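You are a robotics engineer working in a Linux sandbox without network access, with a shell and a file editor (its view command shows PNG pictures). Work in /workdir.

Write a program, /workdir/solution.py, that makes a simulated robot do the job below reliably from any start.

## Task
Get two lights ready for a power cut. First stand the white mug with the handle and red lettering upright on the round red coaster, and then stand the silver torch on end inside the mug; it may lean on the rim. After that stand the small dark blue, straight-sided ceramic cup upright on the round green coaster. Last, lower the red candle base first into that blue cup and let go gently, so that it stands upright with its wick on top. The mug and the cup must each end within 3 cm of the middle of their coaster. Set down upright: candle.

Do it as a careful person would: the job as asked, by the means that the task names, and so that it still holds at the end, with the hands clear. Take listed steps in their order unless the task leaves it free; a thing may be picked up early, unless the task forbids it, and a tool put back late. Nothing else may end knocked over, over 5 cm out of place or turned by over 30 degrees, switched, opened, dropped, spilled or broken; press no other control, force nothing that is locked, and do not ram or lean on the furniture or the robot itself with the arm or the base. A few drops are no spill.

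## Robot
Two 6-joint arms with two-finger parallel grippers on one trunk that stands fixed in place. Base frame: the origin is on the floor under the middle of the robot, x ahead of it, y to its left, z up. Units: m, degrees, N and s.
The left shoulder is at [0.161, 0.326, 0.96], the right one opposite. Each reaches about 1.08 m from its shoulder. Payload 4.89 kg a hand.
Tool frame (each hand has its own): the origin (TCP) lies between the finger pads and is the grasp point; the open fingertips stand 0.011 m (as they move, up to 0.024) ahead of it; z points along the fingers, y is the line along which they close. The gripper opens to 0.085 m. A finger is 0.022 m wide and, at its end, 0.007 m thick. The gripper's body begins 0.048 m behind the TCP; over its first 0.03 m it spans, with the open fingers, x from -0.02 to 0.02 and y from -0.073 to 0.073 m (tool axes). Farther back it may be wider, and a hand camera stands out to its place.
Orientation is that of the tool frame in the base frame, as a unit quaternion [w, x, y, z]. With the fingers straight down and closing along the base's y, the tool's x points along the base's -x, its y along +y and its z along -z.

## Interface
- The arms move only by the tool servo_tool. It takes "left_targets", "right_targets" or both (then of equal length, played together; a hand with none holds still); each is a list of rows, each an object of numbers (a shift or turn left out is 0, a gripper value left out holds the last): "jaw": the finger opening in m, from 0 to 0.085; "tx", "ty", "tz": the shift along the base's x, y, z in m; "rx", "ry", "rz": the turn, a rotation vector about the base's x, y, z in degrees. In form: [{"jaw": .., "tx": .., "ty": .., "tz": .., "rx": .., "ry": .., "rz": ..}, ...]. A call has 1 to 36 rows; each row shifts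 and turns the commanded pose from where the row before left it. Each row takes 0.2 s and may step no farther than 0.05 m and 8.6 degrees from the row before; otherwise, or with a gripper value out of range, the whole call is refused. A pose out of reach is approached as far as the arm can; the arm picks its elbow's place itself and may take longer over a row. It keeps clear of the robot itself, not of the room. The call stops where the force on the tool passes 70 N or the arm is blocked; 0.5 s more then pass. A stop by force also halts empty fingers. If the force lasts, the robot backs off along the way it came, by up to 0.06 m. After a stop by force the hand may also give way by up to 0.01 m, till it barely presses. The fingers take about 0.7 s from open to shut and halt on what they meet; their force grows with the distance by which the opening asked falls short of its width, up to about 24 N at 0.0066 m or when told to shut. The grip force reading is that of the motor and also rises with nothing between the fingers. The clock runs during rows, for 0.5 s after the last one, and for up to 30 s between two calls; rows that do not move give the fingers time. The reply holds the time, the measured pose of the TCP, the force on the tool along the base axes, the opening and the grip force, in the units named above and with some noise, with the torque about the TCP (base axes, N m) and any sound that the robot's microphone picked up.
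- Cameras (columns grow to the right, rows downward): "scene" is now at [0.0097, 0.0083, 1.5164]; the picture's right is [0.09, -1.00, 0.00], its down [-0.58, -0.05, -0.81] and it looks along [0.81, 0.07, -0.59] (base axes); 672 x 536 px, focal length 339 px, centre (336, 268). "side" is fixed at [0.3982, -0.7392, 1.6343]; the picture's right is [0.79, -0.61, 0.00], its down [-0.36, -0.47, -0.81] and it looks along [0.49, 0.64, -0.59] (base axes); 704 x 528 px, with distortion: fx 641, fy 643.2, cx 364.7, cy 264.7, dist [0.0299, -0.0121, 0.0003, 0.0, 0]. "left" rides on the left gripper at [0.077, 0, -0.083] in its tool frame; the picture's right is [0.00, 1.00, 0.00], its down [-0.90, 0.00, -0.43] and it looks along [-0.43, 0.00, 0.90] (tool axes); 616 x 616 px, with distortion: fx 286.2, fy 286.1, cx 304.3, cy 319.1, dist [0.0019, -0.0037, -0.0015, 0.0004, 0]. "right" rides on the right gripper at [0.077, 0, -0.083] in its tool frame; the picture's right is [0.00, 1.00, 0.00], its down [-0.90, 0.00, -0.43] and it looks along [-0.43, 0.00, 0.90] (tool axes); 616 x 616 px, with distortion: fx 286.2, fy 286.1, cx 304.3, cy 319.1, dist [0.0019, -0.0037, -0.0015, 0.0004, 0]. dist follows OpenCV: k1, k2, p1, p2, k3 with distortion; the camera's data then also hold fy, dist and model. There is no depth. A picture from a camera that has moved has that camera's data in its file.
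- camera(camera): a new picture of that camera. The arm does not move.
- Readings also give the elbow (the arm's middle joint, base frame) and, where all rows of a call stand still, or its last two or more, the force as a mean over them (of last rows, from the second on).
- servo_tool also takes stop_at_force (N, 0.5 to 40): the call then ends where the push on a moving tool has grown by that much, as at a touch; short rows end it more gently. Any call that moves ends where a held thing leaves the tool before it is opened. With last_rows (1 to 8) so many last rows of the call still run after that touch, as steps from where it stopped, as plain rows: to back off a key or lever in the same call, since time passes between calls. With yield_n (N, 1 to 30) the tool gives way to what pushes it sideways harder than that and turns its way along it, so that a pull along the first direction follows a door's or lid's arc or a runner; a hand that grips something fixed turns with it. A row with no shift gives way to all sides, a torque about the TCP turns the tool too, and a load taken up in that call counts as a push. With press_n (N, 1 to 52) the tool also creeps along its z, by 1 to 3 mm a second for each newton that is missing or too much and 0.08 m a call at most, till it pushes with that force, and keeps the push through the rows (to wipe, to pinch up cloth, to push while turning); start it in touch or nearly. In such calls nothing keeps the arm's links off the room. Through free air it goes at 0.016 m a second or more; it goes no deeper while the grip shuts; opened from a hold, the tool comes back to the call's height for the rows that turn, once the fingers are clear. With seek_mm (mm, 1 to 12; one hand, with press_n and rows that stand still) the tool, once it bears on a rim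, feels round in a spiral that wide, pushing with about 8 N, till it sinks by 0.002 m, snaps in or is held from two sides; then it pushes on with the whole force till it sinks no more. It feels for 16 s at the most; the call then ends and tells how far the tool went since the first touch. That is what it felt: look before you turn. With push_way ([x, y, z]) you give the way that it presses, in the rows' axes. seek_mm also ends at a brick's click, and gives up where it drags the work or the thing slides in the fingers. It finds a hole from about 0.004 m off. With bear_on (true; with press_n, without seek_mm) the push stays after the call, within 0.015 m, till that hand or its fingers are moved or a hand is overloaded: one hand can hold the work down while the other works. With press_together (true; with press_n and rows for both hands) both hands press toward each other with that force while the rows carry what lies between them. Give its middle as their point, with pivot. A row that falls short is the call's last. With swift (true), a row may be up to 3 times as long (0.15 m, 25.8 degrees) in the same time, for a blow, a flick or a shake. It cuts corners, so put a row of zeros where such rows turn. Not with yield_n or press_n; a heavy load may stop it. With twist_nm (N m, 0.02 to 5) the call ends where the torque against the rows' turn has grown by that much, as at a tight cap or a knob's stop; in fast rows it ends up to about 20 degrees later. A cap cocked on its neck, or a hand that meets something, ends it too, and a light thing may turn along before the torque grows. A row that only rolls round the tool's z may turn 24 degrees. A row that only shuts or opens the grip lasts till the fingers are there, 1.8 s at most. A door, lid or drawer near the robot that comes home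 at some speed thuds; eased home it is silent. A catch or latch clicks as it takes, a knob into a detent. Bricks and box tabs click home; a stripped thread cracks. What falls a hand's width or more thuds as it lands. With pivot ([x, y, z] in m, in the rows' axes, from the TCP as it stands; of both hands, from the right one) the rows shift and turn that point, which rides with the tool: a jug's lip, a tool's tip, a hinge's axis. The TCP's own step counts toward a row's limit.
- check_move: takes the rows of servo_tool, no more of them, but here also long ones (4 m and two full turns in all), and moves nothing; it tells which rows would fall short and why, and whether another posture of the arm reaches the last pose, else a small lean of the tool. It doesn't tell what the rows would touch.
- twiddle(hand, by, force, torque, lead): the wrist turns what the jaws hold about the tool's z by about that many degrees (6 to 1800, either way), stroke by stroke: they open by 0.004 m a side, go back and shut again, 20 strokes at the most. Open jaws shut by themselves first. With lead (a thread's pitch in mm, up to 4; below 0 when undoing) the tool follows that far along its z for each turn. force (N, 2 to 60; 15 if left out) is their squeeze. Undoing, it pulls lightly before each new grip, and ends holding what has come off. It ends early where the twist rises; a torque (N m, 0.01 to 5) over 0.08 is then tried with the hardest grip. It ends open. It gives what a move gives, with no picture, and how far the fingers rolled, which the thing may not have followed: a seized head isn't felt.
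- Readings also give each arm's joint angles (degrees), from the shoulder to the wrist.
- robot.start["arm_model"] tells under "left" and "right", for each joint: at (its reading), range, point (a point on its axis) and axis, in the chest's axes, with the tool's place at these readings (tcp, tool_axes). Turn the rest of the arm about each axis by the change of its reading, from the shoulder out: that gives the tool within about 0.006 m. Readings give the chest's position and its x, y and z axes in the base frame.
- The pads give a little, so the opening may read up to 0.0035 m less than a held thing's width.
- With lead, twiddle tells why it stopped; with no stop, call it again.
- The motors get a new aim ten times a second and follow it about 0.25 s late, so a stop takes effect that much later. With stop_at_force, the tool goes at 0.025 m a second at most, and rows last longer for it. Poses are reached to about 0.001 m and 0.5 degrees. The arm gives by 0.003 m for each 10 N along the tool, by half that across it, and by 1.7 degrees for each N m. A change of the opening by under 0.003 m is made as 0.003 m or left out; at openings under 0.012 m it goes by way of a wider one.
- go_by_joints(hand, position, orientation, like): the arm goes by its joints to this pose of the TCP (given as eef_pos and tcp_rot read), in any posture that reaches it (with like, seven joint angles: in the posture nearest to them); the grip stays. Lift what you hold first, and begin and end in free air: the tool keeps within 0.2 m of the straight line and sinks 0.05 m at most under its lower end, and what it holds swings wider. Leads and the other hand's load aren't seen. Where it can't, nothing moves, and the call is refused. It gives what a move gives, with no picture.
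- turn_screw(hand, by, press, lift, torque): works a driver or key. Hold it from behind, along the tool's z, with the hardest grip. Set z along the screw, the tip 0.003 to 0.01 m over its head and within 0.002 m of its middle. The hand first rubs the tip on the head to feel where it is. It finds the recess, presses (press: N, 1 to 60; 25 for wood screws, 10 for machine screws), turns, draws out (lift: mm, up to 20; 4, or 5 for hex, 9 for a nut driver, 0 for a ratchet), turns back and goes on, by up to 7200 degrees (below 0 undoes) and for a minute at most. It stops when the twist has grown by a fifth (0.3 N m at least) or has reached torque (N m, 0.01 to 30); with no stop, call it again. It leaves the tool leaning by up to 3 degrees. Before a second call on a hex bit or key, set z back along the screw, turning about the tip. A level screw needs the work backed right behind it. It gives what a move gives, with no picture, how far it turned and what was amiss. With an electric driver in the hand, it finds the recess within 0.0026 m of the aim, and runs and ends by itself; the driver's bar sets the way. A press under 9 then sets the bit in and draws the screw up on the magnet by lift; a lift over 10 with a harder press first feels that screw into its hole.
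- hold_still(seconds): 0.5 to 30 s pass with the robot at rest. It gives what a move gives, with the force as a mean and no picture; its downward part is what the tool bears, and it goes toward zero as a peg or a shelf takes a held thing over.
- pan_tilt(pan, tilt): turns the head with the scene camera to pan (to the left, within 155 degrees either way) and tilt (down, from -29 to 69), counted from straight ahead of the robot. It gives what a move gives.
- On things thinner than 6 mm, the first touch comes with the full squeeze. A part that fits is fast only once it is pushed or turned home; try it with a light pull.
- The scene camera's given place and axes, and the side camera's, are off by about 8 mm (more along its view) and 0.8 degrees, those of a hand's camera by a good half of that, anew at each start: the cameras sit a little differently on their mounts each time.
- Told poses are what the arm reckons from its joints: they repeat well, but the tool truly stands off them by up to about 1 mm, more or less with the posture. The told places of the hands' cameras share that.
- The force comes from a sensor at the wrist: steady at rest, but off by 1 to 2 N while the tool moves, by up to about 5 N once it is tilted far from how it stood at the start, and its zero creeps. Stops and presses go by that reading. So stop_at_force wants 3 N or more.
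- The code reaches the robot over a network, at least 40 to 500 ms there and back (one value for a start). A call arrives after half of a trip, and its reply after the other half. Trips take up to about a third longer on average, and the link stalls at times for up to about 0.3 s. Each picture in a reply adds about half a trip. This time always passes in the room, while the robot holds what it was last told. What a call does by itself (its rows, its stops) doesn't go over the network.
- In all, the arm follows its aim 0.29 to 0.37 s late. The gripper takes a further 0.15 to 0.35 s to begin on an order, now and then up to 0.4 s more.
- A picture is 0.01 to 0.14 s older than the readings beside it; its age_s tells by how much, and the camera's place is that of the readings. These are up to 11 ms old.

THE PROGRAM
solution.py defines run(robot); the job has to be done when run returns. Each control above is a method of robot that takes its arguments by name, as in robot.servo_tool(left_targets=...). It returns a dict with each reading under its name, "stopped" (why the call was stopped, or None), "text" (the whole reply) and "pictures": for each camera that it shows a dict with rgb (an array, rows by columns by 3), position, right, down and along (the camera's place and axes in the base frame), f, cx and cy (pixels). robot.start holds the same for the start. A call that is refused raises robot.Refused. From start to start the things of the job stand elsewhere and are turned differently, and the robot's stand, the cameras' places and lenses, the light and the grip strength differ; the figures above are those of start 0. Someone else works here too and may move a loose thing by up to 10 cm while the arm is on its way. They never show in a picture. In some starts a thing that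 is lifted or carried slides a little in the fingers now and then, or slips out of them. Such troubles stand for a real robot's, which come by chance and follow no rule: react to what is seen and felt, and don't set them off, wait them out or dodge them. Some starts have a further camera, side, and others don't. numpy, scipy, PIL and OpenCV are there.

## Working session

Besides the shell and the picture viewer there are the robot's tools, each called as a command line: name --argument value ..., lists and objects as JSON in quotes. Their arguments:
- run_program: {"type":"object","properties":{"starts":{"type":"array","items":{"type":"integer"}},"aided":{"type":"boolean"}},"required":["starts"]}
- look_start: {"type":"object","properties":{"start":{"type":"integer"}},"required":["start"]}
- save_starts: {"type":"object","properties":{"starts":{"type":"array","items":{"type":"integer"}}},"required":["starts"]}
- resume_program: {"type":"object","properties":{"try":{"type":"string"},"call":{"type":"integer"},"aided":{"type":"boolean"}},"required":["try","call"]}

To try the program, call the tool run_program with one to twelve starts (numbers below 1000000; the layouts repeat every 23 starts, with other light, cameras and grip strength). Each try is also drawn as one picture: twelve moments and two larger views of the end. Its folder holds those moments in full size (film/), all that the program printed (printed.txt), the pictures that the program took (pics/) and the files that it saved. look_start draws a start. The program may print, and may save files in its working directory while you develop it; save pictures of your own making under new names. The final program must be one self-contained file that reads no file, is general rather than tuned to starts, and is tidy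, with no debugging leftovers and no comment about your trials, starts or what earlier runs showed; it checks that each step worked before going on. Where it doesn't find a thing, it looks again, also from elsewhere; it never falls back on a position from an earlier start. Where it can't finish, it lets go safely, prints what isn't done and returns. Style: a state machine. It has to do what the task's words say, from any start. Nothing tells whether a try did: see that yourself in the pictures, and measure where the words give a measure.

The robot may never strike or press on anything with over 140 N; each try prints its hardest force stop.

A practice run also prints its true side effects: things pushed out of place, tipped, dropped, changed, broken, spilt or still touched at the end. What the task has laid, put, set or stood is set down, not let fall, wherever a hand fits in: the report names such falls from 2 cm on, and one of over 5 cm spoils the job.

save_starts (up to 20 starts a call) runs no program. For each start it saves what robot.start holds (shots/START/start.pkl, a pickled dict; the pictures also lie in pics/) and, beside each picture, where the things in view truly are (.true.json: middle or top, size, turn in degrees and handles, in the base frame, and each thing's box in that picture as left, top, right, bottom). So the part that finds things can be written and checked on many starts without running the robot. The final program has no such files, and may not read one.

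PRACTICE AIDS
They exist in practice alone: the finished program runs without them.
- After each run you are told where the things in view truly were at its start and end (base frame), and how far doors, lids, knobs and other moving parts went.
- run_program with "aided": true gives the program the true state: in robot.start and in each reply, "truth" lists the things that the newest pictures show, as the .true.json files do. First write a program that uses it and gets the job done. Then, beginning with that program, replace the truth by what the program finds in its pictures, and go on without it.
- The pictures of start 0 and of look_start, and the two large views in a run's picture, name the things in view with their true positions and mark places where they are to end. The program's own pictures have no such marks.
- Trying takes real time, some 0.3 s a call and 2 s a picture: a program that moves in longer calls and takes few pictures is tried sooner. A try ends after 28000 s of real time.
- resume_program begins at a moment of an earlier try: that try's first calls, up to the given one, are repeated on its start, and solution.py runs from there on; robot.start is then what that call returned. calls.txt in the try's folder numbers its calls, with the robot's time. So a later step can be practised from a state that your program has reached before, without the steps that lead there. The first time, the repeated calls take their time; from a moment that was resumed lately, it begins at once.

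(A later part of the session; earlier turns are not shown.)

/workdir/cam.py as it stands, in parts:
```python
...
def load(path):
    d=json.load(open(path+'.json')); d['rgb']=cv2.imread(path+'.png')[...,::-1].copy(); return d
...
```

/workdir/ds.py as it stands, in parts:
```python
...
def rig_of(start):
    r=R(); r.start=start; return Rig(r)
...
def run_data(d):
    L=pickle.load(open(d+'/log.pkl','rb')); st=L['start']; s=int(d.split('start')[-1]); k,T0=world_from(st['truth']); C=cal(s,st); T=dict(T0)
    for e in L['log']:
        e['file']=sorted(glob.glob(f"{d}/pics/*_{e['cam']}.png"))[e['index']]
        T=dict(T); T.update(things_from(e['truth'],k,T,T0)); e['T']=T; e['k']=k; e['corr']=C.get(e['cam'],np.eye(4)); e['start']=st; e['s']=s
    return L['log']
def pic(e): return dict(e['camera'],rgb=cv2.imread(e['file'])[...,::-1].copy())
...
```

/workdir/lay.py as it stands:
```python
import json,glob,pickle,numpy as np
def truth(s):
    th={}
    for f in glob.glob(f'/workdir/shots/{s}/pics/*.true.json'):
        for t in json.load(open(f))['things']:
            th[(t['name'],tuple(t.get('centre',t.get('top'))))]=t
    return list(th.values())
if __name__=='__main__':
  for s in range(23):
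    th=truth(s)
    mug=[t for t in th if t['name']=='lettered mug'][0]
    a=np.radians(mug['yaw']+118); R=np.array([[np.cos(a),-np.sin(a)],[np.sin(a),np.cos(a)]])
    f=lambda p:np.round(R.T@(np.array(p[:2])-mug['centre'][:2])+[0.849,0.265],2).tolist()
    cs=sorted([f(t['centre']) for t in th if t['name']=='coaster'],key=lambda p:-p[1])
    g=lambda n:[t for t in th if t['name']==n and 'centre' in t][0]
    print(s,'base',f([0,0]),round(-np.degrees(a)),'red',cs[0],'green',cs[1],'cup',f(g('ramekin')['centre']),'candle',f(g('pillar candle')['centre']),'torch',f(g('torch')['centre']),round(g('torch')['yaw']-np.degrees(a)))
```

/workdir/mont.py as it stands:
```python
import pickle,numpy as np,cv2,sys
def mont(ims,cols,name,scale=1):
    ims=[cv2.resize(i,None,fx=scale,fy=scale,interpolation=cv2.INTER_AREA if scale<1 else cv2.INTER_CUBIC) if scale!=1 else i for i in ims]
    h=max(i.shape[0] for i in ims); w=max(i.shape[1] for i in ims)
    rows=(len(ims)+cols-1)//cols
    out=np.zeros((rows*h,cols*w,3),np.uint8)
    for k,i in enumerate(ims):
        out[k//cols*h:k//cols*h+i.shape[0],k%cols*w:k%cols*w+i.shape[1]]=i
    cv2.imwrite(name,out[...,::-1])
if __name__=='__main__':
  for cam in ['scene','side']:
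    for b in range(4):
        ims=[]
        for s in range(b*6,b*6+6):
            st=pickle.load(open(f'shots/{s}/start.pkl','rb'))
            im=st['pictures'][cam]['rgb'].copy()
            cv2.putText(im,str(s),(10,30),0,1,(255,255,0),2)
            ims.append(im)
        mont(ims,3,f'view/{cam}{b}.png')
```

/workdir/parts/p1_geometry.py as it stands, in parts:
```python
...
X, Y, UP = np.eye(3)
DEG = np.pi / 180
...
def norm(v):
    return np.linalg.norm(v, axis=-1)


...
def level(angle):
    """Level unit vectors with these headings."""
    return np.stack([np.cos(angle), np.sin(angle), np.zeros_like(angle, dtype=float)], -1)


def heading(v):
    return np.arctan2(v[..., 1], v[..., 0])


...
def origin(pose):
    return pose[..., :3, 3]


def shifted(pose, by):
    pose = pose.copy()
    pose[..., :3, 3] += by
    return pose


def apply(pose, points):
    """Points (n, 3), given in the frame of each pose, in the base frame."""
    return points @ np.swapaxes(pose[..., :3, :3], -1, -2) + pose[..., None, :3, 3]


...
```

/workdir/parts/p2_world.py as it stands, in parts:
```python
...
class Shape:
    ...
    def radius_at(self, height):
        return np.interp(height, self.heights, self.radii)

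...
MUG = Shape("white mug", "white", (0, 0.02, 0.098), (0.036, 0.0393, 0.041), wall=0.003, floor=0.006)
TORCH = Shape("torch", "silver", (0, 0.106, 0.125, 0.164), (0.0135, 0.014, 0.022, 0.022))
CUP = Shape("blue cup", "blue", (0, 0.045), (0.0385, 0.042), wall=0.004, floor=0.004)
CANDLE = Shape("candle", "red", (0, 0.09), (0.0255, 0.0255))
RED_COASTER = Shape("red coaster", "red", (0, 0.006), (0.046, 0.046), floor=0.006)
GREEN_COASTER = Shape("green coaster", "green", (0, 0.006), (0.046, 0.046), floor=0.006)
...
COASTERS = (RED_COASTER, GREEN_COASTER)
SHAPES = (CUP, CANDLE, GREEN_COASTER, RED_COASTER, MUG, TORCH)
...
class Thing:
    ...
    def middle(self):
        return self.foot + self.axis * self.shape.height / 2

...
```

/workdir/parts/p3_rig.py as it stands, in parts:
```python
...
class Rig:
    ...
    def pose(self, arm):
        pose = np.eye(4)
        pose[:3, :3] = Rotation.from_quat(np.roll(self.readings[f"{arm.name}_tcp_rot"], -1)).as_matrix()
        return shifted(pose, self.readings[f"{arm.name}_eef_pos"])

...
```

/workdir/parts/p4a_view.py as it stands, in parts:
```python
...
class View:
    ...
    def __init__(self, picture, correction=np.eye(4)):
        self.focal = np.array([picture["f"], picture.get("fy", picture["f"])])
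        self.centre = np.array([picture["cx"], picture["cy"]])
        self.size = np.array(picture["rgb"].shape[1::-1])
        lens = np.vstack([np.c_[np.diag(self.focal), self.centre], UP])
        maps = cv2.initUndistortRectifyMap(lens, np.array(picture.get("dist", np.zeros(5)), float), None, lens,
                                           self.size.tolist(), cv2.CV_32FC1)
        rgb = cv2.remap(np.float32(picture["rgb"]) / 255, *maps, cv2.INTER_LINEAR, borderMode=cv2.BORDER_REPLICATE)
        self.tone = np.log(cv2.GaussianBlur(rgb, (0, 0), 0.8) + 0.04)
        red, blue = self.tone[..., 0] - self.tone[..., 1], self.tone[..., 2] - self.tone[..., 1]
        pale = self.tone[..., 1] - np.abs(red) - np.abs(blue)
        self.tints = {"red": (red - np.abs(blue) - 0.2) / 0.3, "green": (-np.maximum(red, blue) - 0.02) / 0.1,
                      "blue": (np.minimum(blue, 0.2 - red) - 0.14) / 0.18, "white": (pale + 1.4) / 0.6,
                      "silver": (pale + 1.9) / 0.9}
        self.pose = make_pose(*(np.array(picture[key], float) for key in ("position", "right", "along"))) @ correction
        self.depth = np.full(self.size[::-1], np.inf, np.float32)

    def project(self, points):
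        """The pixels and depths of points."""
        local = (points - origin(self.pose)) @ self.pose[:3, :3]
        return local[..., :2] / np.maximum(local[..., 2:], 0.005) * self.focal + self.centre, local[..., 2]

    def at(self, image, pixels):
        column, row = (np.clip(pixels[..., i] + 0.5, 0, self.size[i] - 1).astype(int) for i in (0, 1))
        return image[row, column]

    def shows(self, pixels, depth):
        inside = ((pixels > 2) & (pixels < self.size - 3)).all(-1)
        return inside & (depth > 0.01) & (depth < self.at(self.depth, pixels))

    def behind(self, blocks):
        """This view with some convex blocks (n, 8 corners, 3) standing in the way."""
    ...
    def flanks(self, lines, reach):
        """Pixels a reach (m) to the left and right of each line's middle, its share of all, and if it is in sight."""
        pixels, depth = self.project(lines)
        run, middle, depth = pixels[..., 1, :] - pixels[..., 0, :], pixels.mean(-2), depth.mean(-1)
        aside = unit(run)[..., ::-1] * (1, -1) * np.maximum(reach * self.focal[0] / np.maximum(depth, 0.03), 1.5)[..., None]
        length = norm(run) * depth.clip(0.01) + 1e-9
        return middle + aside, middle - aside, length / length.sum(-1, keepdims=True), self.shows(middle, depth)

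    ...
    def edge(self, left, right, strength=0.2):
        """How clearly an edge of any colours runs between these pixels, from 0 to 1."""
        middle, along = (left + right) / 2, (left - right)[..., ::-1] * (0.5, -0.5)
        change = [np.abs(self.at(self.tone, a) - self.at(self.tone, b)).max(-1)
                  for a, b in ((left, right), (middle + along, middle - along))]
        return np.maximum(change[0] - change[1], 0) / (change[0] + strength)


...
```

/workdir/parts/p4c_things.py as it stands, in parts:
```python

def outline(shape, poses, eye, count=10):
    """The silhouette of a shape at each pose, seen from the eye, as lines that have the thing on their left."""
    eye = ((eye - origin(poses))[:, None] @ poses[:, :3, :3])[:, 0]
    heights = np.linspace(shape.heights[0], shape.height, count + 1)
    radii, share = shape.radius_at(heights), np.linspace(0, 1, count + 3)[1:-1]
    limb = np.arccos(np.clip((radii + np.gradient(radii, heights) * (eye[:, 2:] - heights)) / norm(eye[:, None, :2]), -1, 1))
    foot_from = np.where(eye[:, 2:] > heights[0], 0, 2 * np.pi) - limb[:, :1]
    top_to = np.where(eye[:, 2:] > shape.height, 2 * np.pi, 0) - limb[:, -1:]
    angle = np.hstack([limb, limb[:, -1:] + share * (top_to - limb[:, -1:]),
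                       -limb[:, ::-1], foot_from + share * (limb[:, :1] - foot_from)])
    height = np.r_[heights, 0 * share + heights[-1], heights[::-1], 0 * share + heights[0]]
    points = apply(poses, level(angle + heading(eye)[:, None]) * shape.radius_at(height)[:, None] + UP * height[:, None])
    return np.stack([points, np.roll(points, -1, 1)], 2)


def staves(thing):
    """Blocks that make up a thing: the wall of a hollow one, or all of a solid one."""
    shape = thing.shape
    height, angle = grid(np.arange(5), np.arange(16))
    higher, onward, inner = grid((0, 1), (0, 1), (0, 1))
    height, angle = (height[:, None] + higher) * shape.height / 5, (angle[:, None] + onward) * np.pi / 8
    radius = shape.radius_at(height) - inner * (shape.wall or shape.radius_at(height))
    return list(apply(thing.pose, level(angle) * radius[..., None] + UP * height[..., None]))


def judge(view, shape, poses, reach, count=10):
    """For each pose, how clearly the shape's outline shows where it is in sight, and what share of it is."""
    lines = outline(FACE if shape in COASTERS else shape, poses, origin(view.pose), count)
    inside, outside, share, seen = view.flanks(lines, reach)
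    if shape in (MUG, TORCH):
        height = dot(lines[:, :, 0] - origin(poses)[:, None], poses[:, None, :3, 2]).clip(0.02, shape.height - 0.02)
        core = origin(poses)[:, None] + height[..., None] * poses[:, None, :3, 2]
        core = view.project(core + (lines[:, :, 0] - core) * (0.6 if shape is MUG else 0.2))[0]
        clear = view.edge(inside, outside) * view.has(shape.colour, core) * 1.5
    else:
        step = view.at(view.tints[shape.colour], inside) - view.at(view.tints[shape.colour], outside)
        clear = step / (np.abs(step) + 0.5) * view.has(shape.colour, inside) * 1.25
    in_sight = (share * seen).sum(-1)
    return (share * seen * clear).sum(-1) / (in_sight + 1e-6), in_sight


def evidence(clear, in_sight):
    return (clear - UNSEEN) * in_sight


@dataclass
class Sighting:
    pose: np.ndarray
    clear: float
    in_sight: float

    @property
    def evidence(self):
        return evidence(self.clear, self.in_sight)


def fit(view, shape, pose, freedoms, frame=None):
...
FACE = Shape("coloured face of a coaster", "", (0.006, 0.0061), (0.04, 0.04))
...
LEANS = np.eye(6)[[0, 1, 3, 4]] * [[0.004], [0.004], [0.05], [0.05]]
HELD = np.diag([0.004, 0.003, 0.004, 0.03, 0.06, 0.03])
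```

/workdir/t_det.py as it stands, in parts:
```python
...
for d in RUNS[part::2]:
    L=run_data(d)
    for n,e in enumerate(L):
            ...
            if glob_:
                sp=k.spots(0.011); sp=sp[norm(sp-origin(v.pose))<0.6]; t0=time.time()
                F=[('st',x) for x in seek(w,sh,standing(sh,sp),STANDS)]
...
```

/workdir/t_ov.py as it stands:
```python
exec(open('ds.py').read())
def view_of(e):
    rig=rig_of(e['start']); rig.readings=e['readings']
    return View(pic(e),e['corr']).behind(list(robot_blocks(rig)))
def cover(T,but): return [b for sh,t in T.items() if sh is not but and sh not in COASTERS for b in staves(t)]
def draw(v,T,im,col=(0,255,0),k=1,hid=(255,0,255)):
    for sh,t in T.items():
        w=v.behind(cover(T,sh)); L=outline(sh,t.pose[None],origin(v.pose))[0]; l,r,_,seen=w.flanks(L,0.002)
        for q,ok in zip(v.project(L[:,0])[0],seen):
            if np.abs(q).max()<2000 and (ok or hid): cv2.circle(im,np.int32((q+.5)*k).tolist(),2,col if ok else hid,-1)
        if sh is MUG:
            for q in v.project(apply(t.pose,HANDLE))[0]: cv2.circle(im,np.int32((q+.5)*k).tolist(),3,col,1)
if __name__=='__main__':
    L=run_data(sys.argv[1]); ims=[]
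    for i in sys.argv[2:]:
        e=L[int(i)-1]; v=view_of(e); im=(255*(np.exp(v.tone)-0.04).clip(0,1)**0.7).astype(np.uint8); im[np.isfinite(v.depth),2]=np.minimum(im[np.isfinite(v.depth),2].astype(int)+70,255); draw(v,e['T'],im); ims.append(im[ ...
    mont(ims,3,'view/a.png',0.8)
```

```bash
cd /workdir && cat > t_det2.py <<'E'
import pickle,numpy as np
np.set_printoptions(precision=2,suppress=True,linewidth=170)
O=sum((pickle.load(open(f'det{i}.pkl','rb')) for i in (0,1)),[])
pc=lambda a,q=(0,2,10,50):np.percentile(a,q) if len(a) else '-'
for sh in dict.fromkeys(r['shape'] for r in O):
    R=[r for r in O if r['shape']==sh]; print('==',sh,'time %.2f'%np.mean([r['time'] for r in R if 'time' in r]))
    for lab,f in (('free>.7',lambda r:not r['held'] and not r['inmug'] and r['seen']>0.7),('free.35-.7',lambda r:not r['held'] and not r['inmug'] and .35<r['seen']<=0.7),('held',lambda r:r['held']),('inmug',lambda r:r['inmug'] and r['seen']>0.2)):
        S=[r for r in R if f(r) and r['dist']<0.5]
        if S: print('  %-10s n=%3d clear'%(lab,len(S)),pc([r['clear'] for r in S]),'seen',pc([r['seen'] for r in S],(0,50)),'err',pc([r['err']*1000 for r in S],(50,90,98,100)),'ang',pc([r['ang'] for r in S],(50,90,100)))
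    F=sorted([((x[1]-0.3)*x[2],x[0],x[1],x[2],r['run'][5:],r['n'],x[3]) for r in R for x in r['fp'] if x[3]>0.05],reverse=True)
    print('  FP',' | '.join('%s %.2f/%.2f %s#%d d%.2f'%f[1:] for f in F[:5]))
    G=[r for r in R if r['fp'] and r['seen']>0.7 and not r['held'] and not r['inmug'] and r['dist']<0.5]
    miss=[r for r in G if max(r['fp'],key=lambda x:(x[1]-.3)*x[2])[3]>0.012 or (sh=='torch' and max(r['fp'],key=lambda x:(x[1]-.3)*x[2])[4]<0.9)]
    print('  global miss %d/%d'%(len(miss),len(G)),[(r['run'][5:],r['n']) for r in miss][:6])
E
python t_det2.py
```

```text
== white mug time 0.41
  free>.7    n=134 clear [0.38 0.53 0.61 0.79] seen [0.71 0.91] err [ 1.79  3.91  5.   11.05] ang [0. 0. 0.]
  free.35-.7 n= 82 clear [0.21 0.44 0.67 0.84] seen [0.35 0.56] err [ 2.1   4.18  7.23 11.13] ang [0. 0. 0.]
  held       n= 41 clear [0.76 0.78 0.79 0.89] seen [0.75 0.85] err [2.43 3.8  5.19 6.24] ang [2.55 3.62 5.3 ]
  FP st 0.64/0.97 008_start25#5 d0.05 | st 0.64/0.94 008_start27#5 d0.05 | ly 0.77/0.61 008_start21#25 d0.38 | st 0.61/0.91 008_start17#5 d0.05 | ly 0.75/0.60 008_start21#25 d0.38
  global miss 8/23 [('007_start13', 30), ('007_start3', 32), ('008_start18', 5), ('008_start31', 29), ('008_start31', 30), ('008_start39', 30)]
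== red coaster time 0.03
  free>.7    n= 14 clear [0.89 0.91 0.96 1.01] seen [1. 1.] err [3.29 4.67 5.   5.11] ang [0. 0. 0.]
  free.35-.7 n= 90 clear [0.23 0.29 0.4  0.64] seen [0.35 0.48] err [2.13 3.09 3.65 3.85] ang [0. 0. 0.]
  FP st 0.96/0.63 008_start34#30 d0.13 | st 0.92/0.61 008_start31#30 d0.18 | st 0.68/1.00 008_start24#33 d0.27 | st 0.67/1.00 008_start34#30 d0.26 | st 0.67/1.00 008_start39#1 d0.27
  global miss 0/14 []
== green coaster time 0.02
  free>.7    n= 39 clear [0.78 0.8  0.95 1.11] seen [0.73 1.  ] err [2.02 3.45 4.83 5.37] ang [0. 0. 0.]
  free.35-.7 n= 43 clear [0.41 0.63 0.83 1.12] seen [0.37 0.48] err [1.77 3.85 5.   5.91] ang [0. 0. 0.]
  FP st 0.77/0.24 008_start38#21 d0.05 | st 0.91/0.11 008_start38#17 d0.06 | st 0.50/0.35 008_start38#9 d0.06 | st 0.35/0.26 008_start39#17 d0.35 | st 0.00/0.00 008_start24#13 d0.35
  global miss 0/20 []
== blue cup time 0.14
  free>.7    n=140 clear [0.5  0.55 0.82 0.93] seen [0.7  0.95] err [2.08 4.62 7.42 9.29] ang [0. 0. 0.]
  free.35-.7 n= 71 clear [0.22 0.31 0.62 0.88] seen [0.37 0.58] err [2.84 5.7  9.33 9.99] ang [0. 0. 0.]
  held       n= 33 clear [0.85 0.91 0.95 1.01] seen [0.64 0.78] err [2.16 3.84 7.65 8.02] ang [1.93 3.14 3.58]
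  FP st 0.67/0.63 008_start21#25 d0.07 | st 0.49/0.91 008_start21#21 d0.08 | ly 0.55/0.56 007_start28#1 d0.05 | ly 0.75/0.28 008_start31#25 d0.08 | st 0.54/0.47 008_start17#25 d0.14
  global miss 2/50 [('007_start3', 32), ('008_start39', 30)]
== candle time 0.16
  free>.7    n=109 clear [0.76 0.79 0.89 1.01] seen [0.71 1.  ] err [2.1  3.88 4.87 5.19] ang [0. 0. 0.]
  free.35-.7 n= 23 clear [0.54 0.55 0.95 1.01] seen [0.4  0.53] err [2.13 3.33 6.04 7.03] ang [0. 0. 0.]
  held       n= 33 clear [0.79 0.82 0.91 0.99] seen [0.69 0.94] err [ 2.4   3.76  8.95 10.87] ang [4.72 6.87 9.53]
  FP ly 0.80/1.00 007_start28#37 d0.28 | ly 0.80/1.00 007_start28#37 d0.28 | ly 0.80/1.00 008_start24#9 d0.31 | ly 0.80/1.00 008_start24#9 d0.31 | ly 0.79/1.00 007_start28#37 d0.28
  global miss 15/48 [('007_start13', 29), ('007_start13', 30), ('007_start3', 32), ('008_start24', 33), ('008_start31', 29), ('008_start31', 30)]
== torch time 0.60
  free>.7    n= 62 clear [0.43 0.46 0.74 0.87] seen [0.77 1.  ] err [ 1.85  3.42  7.72 11.59] ang [0.39 1.01 3.47]
  held       n= 43 clear [0.28 0.32 0.45 0.78] seen [0.31 0.88] err [ 5.73 10.24 11.26 11.75] ang [1.44 3.74 6.82]
  inmug      n= 68 clear [0.1  0.16 0.22 0.5 ] seen [0.21 0.63] err [ 5.82  8.54  9.48 12.76] ang [2.18 3.74 5.49]
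  FP st 0.65/1.00 008_start17#13 d0.13 | st 0.71/0.74 008_start38#9 d0.07 | ly 0.83/0.53 008_start24#33 d0.11 | ly 0.79/0.57 007_start28#13 d0.07 | ly 0.57/1.00 008_start31#5 d0.40
  global miss 1/28 [('008_start17', 9)]
```

```bash
cd /workdir && cat > t_show.py <<'E'
exec(open('t_ov.py').read().split("if __name__")[0])
O=sum((pickle.load(open(f'det{i}.pkl','rb')) for i in (0,1)),[])
def show(rs,cols=4,scale=0.7):
    ims=[]
    for r in rs:
        e=run_data(r['run'])[r['n']-1]; v=view_of(e); sh=[s for s in SHAPES if s.name==r['shape']][0]; t=e['T'][sh]
        w=v.behind(cover(e['T'],sh)); rig=rig_of(e['start']); rig.readings=e['readings']; tool=rig.pose([a for a in rig.arms if a.name==e['cam']][0])
        P=shifted(t.pose,np.array([0.003,-0.002,0.001])); f=fit(w,sh,P,HELD,tool) if r['held'] else fit(w,sh,P,LEANS if r['inmug'] else LIES if t.lies else STANDS)
        im=pic(e)['rgb']; L=outline(sh,f.pose[None],origin(v.pose))[0]; l,rr,_,seen=w.flanks(L,0.002); ed=w.edge(l,rr)
        for q,ok,c in zip((l+rr)/2,seen,ed):
            if np.abs(q).max()<2000: cv2.circle(im,np.int32(q+.5).tolist(),2,((0,255,0) if c>0.3 else (255,0,0)) if ok else (0,0,255),-1)
        cv2.putText(im,'%s#%d %.2f/%.2f'%(r['run'][9:],r['n'],f.clear,f.in_sight),(5,600),0,0.8,(255,255,0),2); ims.append(im)
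    mont(ims,cols,'view/a.png',scale)
if __name__=='__main__':
    a=sorted([r for r in O if r['inmug'] and r['seen']>0.3 and r['dist']<0.5],key=lambda r:r['clear'])[:18:3]
    b=sorted([r for r in O if r['shape']=='torch' and r['held']],key=lambda r:r['clear'])[:6:2]
    c=sorted([r for r in O if r['shape']=='white mug' and r['seen']>0.4 and r['dist']<0.5],key=lambda r:r['clear'])[:3]
    show(a+b+c)
E
python t_show.py
```

```text
(no output)
```

View /workdir/view/a.png

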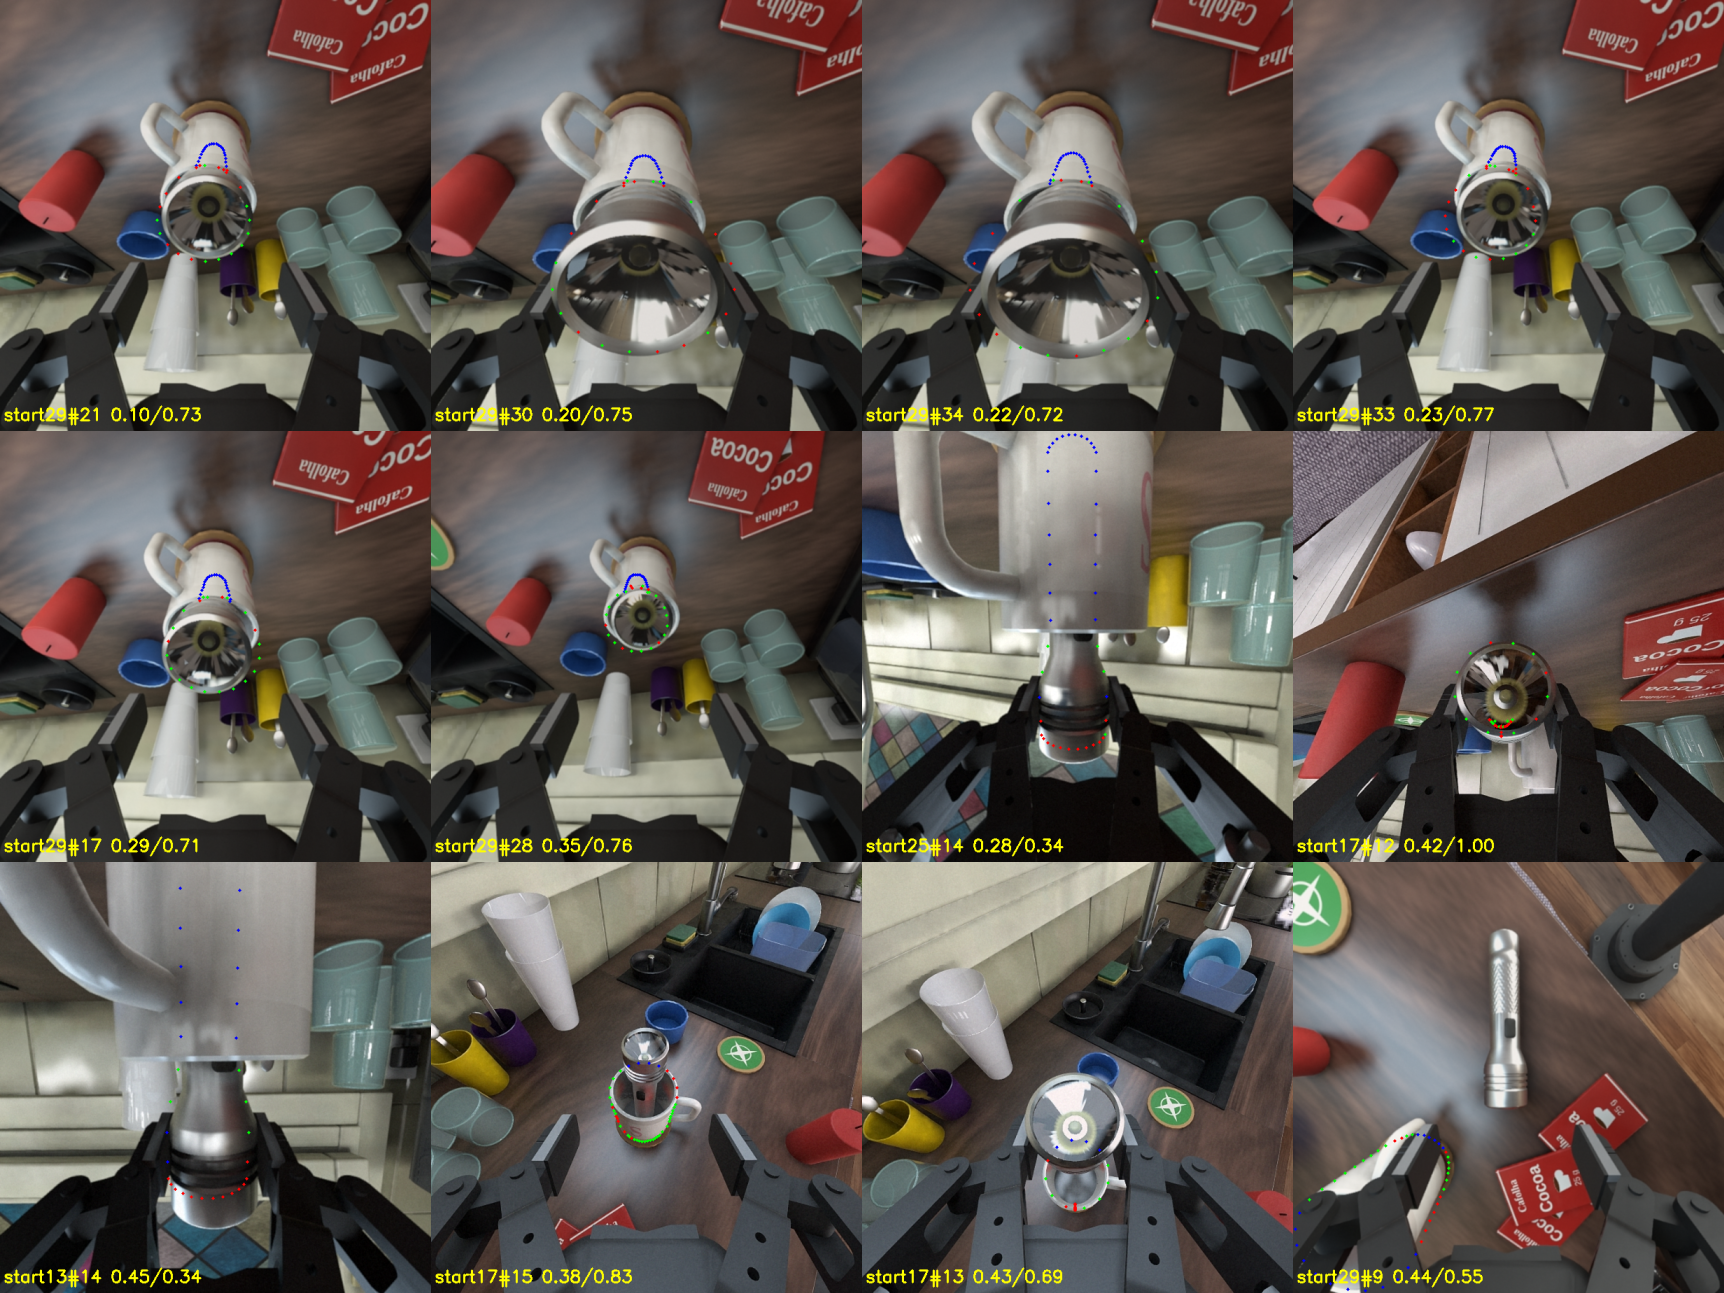

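```bash
cd /workdir && python - <<'E'
s=open('/workdir/parts/p4c_things.py').read()
old=s[s.index("def outline("):s.index("def staves(")]
new='''def outline(shape, eyes, count):
    """The silhouette of a shape seen from each eye (both in its own frame), as lines that have it on their left."""
    heights = np.linspace(shape.heights[0], shape.height, count + 1)
    radii, share, above = shape.radius_at(heights), np.linspace(0, 1, count + 3)[1:-1], eyes[:, 2:] - heights
    limb = np.arccos(np.clip((radii + np.gradient(radii, heights) * above) / norm(eyes[:, None, :2]), -1, 1))
    foot_from = 2 * np.pi * (above[:, :1] < 0) - limb[:, :1]
    top_to = 2 * np.pi * (above[:, -1:] > 0) - limb[:, -1:]
    angle = np.hstack([limb, limb[:, -1:] + share * (top_to - limb[:, -1:]),
                       -limb[:, ::-1], foot_from + share * (limb[:, :1] - foot_from)])
    height = np.r_[heights, 0 * share + heights[-1], heights[::-1], 0 * share + heights[0]]
    points = level(angle + heading(eyes)[:, None]) * shape.radius_at(height)[:, None] + UP * height[:, None]
    return np.stack([points, np.roll(points, -1, 1)], 2)


def hides_itself(shape, eyes, points):
    """Whether the sight line to each point passes through one of the shape's own cross sections."""
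    hidden, sight = False, eyes[:, None] - points
    for height, radius in zip(shape.heights, shape.radii):
        share = (height - points[..., 2:]) / (sight[..., 2:] + 1e-9)
        hidden |= (share[..., 0] > 1e-4) & (norm((points + share * sight)[..., :2]) < radius - 0.001)
    return hidden


'''
s=s.replace(old,new)
old=s[s.index("def judge("):s.index("def evidence(")]
new='''def judge(view, shape, poses, reach, count=10):
    """For each pose, how clearly the shape shows where it is in sight, and what share of its outline is."""
    eyes = ((origin(view.pose) - origin(poses))[:, None] @ poses[:, :3, :3])[:, 0]
    form = FACE if shape in COASTERS else shape
    lines = outline(form, eyes, count)
    inside, outside, share, seen = view.flanks(apply(poses[:, None], lines), reach)
    share = share * ~hides_itself(form, eyes, lines.mean(2)) + 1e-9
    weight = seen * share / share.sum(-1, keepdims=True)
    if shape in (MUG, TORCH):
        clear = 1.5 * view.edge(inside, outside)
    else:
        step = view.at(view.tints[shape.colour], inside) - view.at(view.tints[shape.colour], outside)
        clear = 1.25 * view.has(shape.colour, inside) * step / (np.abs(step) + 0.5)
    in_sight = weight.sum(-1)
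    return filling(view, shape, poses, lines[:, :, 0]) * (weight * clear).sum(-1) / (in_sight + 1e-6), in_sight


def filling(view, shape, poses, rim):
    """How well the inside of an outline agrees with the shape's colour, from 0 to 1; a coaster has a white middle."""
    core = UP * np.clip(rim[..., 2:], shape.height / 4, shape.height * 3 / 4)
    spread = np.resize((0.1, 0.7, 0.4), rim.shape[1])[:, None] * {TORCH: 0.5, **dict.fromkeys(COASTERS, 0.15)}.get(shape, 1)
    pixels, depth = view.project(apply(poses, core + spread * (rim - core)))
    has, seen = view.has(shape.colour, pixels), view.shows(pixels, depth)
    share = ((1 - has if shape in COASTERS else has) * seen).sum(-1) + 1e-3
    return np.interp(share / (seen.sum(-1) + 1e-3), FILLED[shape], (0, 1))


FILLED = {MUG: (0.2, 0.8), TORCH: (-0.1, 0.5), CUP: (0.1, 0.7), CANDLE: (0.7, 0.95), RED_COASTER: (0, 0.5), GREEN_COASTER: (0, 0.5)}


'''
s=s.replace(old,new)
s=s.replace("HELD = np.diag([0.004, 0.003, 0.004, 0.03, 0.06, 0.03])","HELD = np.diag([0.004, 0.003, 0.004, 0.02, 0.04, 0.02])")
open('/workdir/parts/p4c_things.py','w').write(s)
s=open('/workdir/parts/p4a_view.py').read()
s=s.replace('"white": (pale + 1.4) / 0.6','"white": (pale + 1.6) / 0.7')
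open('/workdir/parts/p4a_view.py','w').write(s)
s=open('/workdir/t_ov.py').read()
s=s.replace("def draw(","def wline(sh,P,v): return apply(P,outline(sh,apply(np.linalg.inv(P),origin(v.pose)[None]),10)[0])\ndef draw(").replace("outline(sh,t.pose[None],origin(v.pose))[0]","wline(sh,t.pose,v)")
open('/workdir/t_ov.py','w').write(s)
s=open('/workdir/t_show.py').read()
open('/workdir/t_show.py','w').write(s.replace("outline(sh,f.pose[None],origin(v.pose))[0]","wline(sh,f.pose,v)"))
s=open('/workdir/t_det.py').read()
s=s.replace("fp=[])","fp=[],rel=np.linalg.inv(tool)@f.pose,reltrue=np.linalg.inv(tool)@t.pose)").replace("L=run_data(d)","L=run_data(d)[:15 if '29' in d else 99]")
s=s.replace("sp=sp[norm(sp-origin(v.pose))<0.6]","sp=sp[norm(sp-origin(v.pose))<0.6]")
open('/workdir/t_det.py','w').write(s)
E
time (python t_det.py 0 & python t_det.py 1; wait); python t_det2.py
```

```text
== white mug time 1.20
  free>.7    n=121 clear [0.49 0.54 0.7  0.96] seen [0.71 0.93] err [ 1.97  3.99  5.8  10.99] ang [0. 0. 0.]
  free.35-.7 n= 67 clear [0.28 0.64 0.77 0.91] seen [0.35 0.53] err [2.59 4.35 6.22 7.11] ang [0. 0. 0.]
  held       n= 41 clear [0.8  0.82 0.86 0.94] seen [0.75 0.84] err [2.53 3.83 4.18 4.4 ] ang [2.25 3.51 3.85]
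  FP ly 1.11/1.00 007_start13#21 d0.23 | ly 0.86/0.61 008_start21#25 d0.38 | st 0.64/0.97 008_start25#5 d0.05 | st 0.64/0.94 008_start27#5 d0.05 | st 0.62/0.91 008_start17#5 d0.05
  global miss 5/21 [('007_start3', 25), ('008_start18', 5), ('008_start18', 9), ('008_start37', 5), ('008_start17', 9)]
== red coaster time 0.08
  free>.7    n= 14 clear [0.89 0.91 0.96 1.01] seen [1. 1.] err [3.29 4.67 5.   5.11] ang [0. 0. 0.]
  free.35-.7 n= 82 clear [0.23 0.3  0.43 0.68] seen [0.35 0.49] err [2.03 3.18 3.66 3.85] ang [0. 0. 0.]
  FP st 0.96/0.63 008_start34#30 d0.13 | st 0.70/1.00 007_start13#1 d0.28 | st 0.92/0.61 008_start31#30 d0.18 | st 0.67/1.00 008_start39#1 d0.27 | st 0.67/1.00 008_start34#30 d0.26
  global miss 1/14 [('008_start21', 1)]
== green coaster time 0.05
  free>.7    n= 39 clear [0.78 0.8  0.95 1.11] seen [0.73 1.  ] err [2.02 3.45 4.83 5.37] ang [0. 0. 0.]
  free.35-.7 n= 43 clear [0.41 0.63 0.83 1.12] seen [0.37 0.48] err [1.77 3.85 5.   5.91] ang [0. 0. 0.]
  FP st 0.77/0.24 008_start38#21 d0.05 | st 0.46/0.49 008_start34#9 d0.05 | st 0.91/0.11 008_start38#17 d0.06 | st 0.50/0.35 008_start38#9 d0.06 | st 0.35/0.26 008_start39#17 d0.35
  global miss 0/20 []
== blue cup time 0.36
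  free>.7    n=120 clear [0.27 0.36 0.67 0.92] seen [0.7 0.9] err [ 2.4   4.85  7.51 16.14] ang [0. 0. 0.]
  free.35-.7 n= 62 clear [0.17 0.27 0.47 0.86] seen [0.37 0.6 ] err [ 2.91  6.51  9.97 10.63] ang [0. 0. 0.]
  held       n= 33 clear [0.8  0.85 0.95 1.01] seen [0.64 0.78] err [2.14 3.65 7.25 8.45] ang [1.27 2.4  2.85]
  FP st 0.49/0.91 008_start21#21 d0.08 | ly 0.55/0.56 007_start28#1 d0.05 | ly 0.75/0.28 008_start31#25 d0.08 | st 0.54/0.47 008_start17#25 d0.14 | ly 0.59/0.35 008_start17#25 d0.06
  global miss 7/43 [('007_start13', 30), ('007_start3', 32), ('008_start31', 29), ('008_start39', 30), ('008_start17', 29), ('008_start17', 30)]
== candle time 0.42
  free>.7    n= 81 clear [0.65 0.74 0.82 1.01] seen [0.71 1.  ] err [1.6  3.85 5.01 5.56] ang [0. 0. 0.]
  free.35-.7 n= 22 clear [0.   0.39 0.99 1.02] seen [0.4  0.56] err [1.93 3.35 7.05 8.7 ] ang [0. 0. 0.]
  held       n= 33 clear [0.48 0.61 0.8  0.98] seen [0.64 0.94] err [ 2.42  4.64  9.13 11.38] ang [3.66 6.49 8.24]
  FP ly 0.79/1.00 007_start28#37 d0.29 | ly 0.75/1.00 007_start3#32 d0.33 | ly 0.71/1.00 007_start28#37 d0.29 | ly 0.67/1.00 007_start13#30 d0.37 | ly 0.64/1.00 008_start17#30 d0.37
  global miss 16/41 [('007_start13', 29), ('007_start13', 30), ('007_start3', 32), ('008_start24', 33), ('008_start31', 29), ('008_start31', 30)]
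== torch time 1.56
  free>.7    n= 62 clear [0.72 0.74 0.77 0.89] seen [0.77 1.  ] err [1.76 3.43 7.06 7.57] ang [0.4  1.01 3.61]
  held       n= 43 clear [0.49 0.53 0.62 0.82] seen [0.4  0.91] err [ 4.71  9.18 10.65 13.28] ang [1.43 2.55 4.65]
  inmug      n= 38 clear [0.49 0.5  0.6  0.72] seen [0.21 0.47] err [ 5.54 10.66 16.59 17.96] ang [2.92 4.35 5.41]
  FP st 0.75/1.00 008_start17#13 d0.13 | st 0.96/0.64 008_start38#17 d0.23 | ly 0.84/0.78 008_start25#9 d0.08 | ly 0.63/1.00 007_start3#13 d0.06 | st 0.63/1.00 008_start34#13 d0.21
  global miss 0/28 []
real	4m51.011s
user	9m15.254s
sys	0m4.872s
```

```bash
cd /workdir && cat > t_fp.py <<'E'
exec(open('t_ov.py').read().split("if __name__")[0])
O=sum((pickle.load(open(f'det{i}.pkl','rb')) for i in (0,1)),[]); ims=[]
for name,cnt in (('white mug',3),('red coaster',3),('candle',2),('torch',4)):
    sh=[s for s in SHAPES if s.name==name][0]; done=set()
    for ev,r,x in sorted([((x[1]-0.3)*x[2],r,x) for r in O if r['shape']==name for x in r['fp'] if x[3]>0.05],key=lambda a:-a[0]):
        if (r['run'],r['n']) in done: continue
        if len(done)==cnt: break
        done.add((r['run'],r['n'])); e=run_data(r['run'])[r['n']-1]; v=view_of(e); im=pic(e)['rgb']
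        for q in v.project(wline(sh,x[5],v)[:,0])[0]:
            if np.abs(q).max()<2000: cv2.circle(im,np.int32(q+.5).tolist(),2,(0,255,0),-1)
        cv2.putText(im,'%s %s %.2f/%.2f'%(name,x[0],x[1],x[2]),(5,600),0,0.9,(255,255,0),2); ims.append(im)
mont(ims,4,'view/a.png',0.62)
E
python t_fp.py
```

```text
(no output)
```

View /workdir/view/a.png

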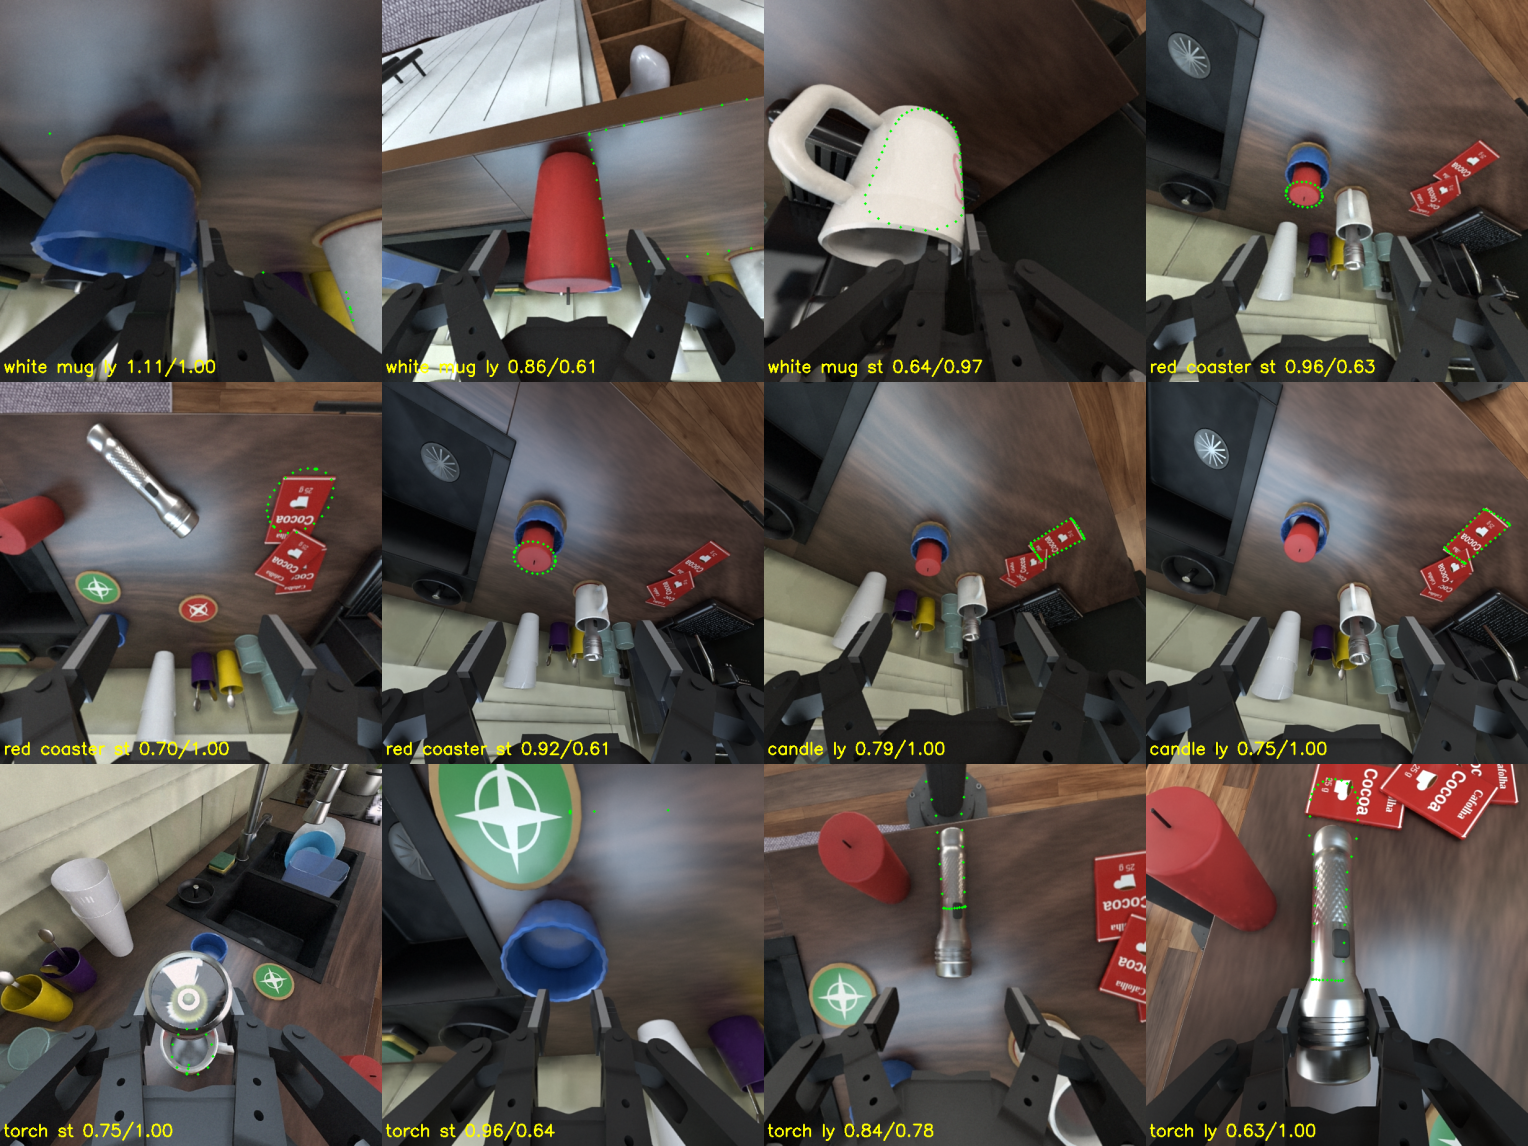

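```bash
cd /workdir && cat > t_held.py <<'E'
exec(open('ds.py').read())
O=sum((pickle.load(open(f'det{i}.pkl','rb')) for i in (0,1)),[])
for name in ('candle','torch','blue cup','white mug'):
    R=[r for r in O if r['shape']==name and r['held'] and r['seen']>0.6]
    E=np.array([np.r_[(np.linalg.inv(r['reltrue'])@r['rel'])[2,3]*1000,(origin(r['rel'])-origin(r['reltrue']))*1000,np.cross(r['reltrue'][:3,2],r['rel'][:3,2])/DEG] for r in R])
    print(name,len(R),'axial,foot xyz,rot xyz\n  mean',E.mean(0),'\n  sd  ',E.std(0))
    if name=='candle':
        for r,e in list(zip(R,E))[::3]: print('   ',r['run'][9:],r['n'],r['state'],e,'%.2f'%r['clear'])
E
python t_held.py
```

```text
candle 33 axial,foot xyz,rot xyz
  mean [-0.05 -2.68 -0.32  0.9  -0.08 -3.52  0.01] 
  sd   [2.5  2.04 0.86 3.03 0.43 1.88 0.13]
    start13 26 carry [ 1.32 -1.15  0.1  -1.06  0.01 -3.11  0.  ] 0.99
    start3 28 carry [ 0.04 -1.3  -1.89  0.32  0.07 -4.22 -0.02] 0.88
    start24 29 carry [ 1.11 -0.95 -0.3  -0.9  -0.16 -2.89  0.03] 1.02
    start31 26 carry [-4.2  -3.26 -1.13  5.24 -0.09 -6.72  0.08] 0.81
    start39 26 carry [-7.17 -3.97  0.11  8.49 -0.76 -7.04  0.22] 0.80
    start28 33 carry [-5.45 -1.7   0.52  7.3  -0.04  0.65  0.02] 0.97
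    start17 26 carry [-1.95 -2.52 -0.05  2.72 -0.44 -5.47  0.1 ] 0.71
    start21 26 carry [-8.1  -3.89 -1.15 11.54  0.31 -1.49 -0.17] 0.92
    start25 26 carry [ 2.62 -1.55  0.13 -2.29  0.24 -4.27 -0.07] 0.98
    start34 26 carry [ 0.66 -2.    0.46 -0.13 -0.57 -4.31  0.15] 0.82
    start38 29 carry [ 2.07 -0.97  0.63 -1.88 -0.13 -1.51  0.03] 1.07
torch 32 axial,foot xyz,rot xyz
  mean [ 0.97 -2.26 -0.86  3.49  0.15 -0.2  -0.28] 
  sd   [3.05 3.59 1.53 3.4  0.27 1.81 0.5 ]
blue cup 33 axial,foot xyz,rot xyz
  mean [-0.22 -1.3  -1.33  0.84 -0.42 -0.38  0.2 ] 
  sd   [1.65 0.96 1.24 1.76 0.7  1.14 0.41]
white mug 41 axial,foot xyz,rot xyz
  mean [ 1.69  0.25 -0.04 -2.28 -0.93  2.05  0.68] 
  sd   [1.25 1.05 0.99 1.42 0.58 0.81 0.37]
```

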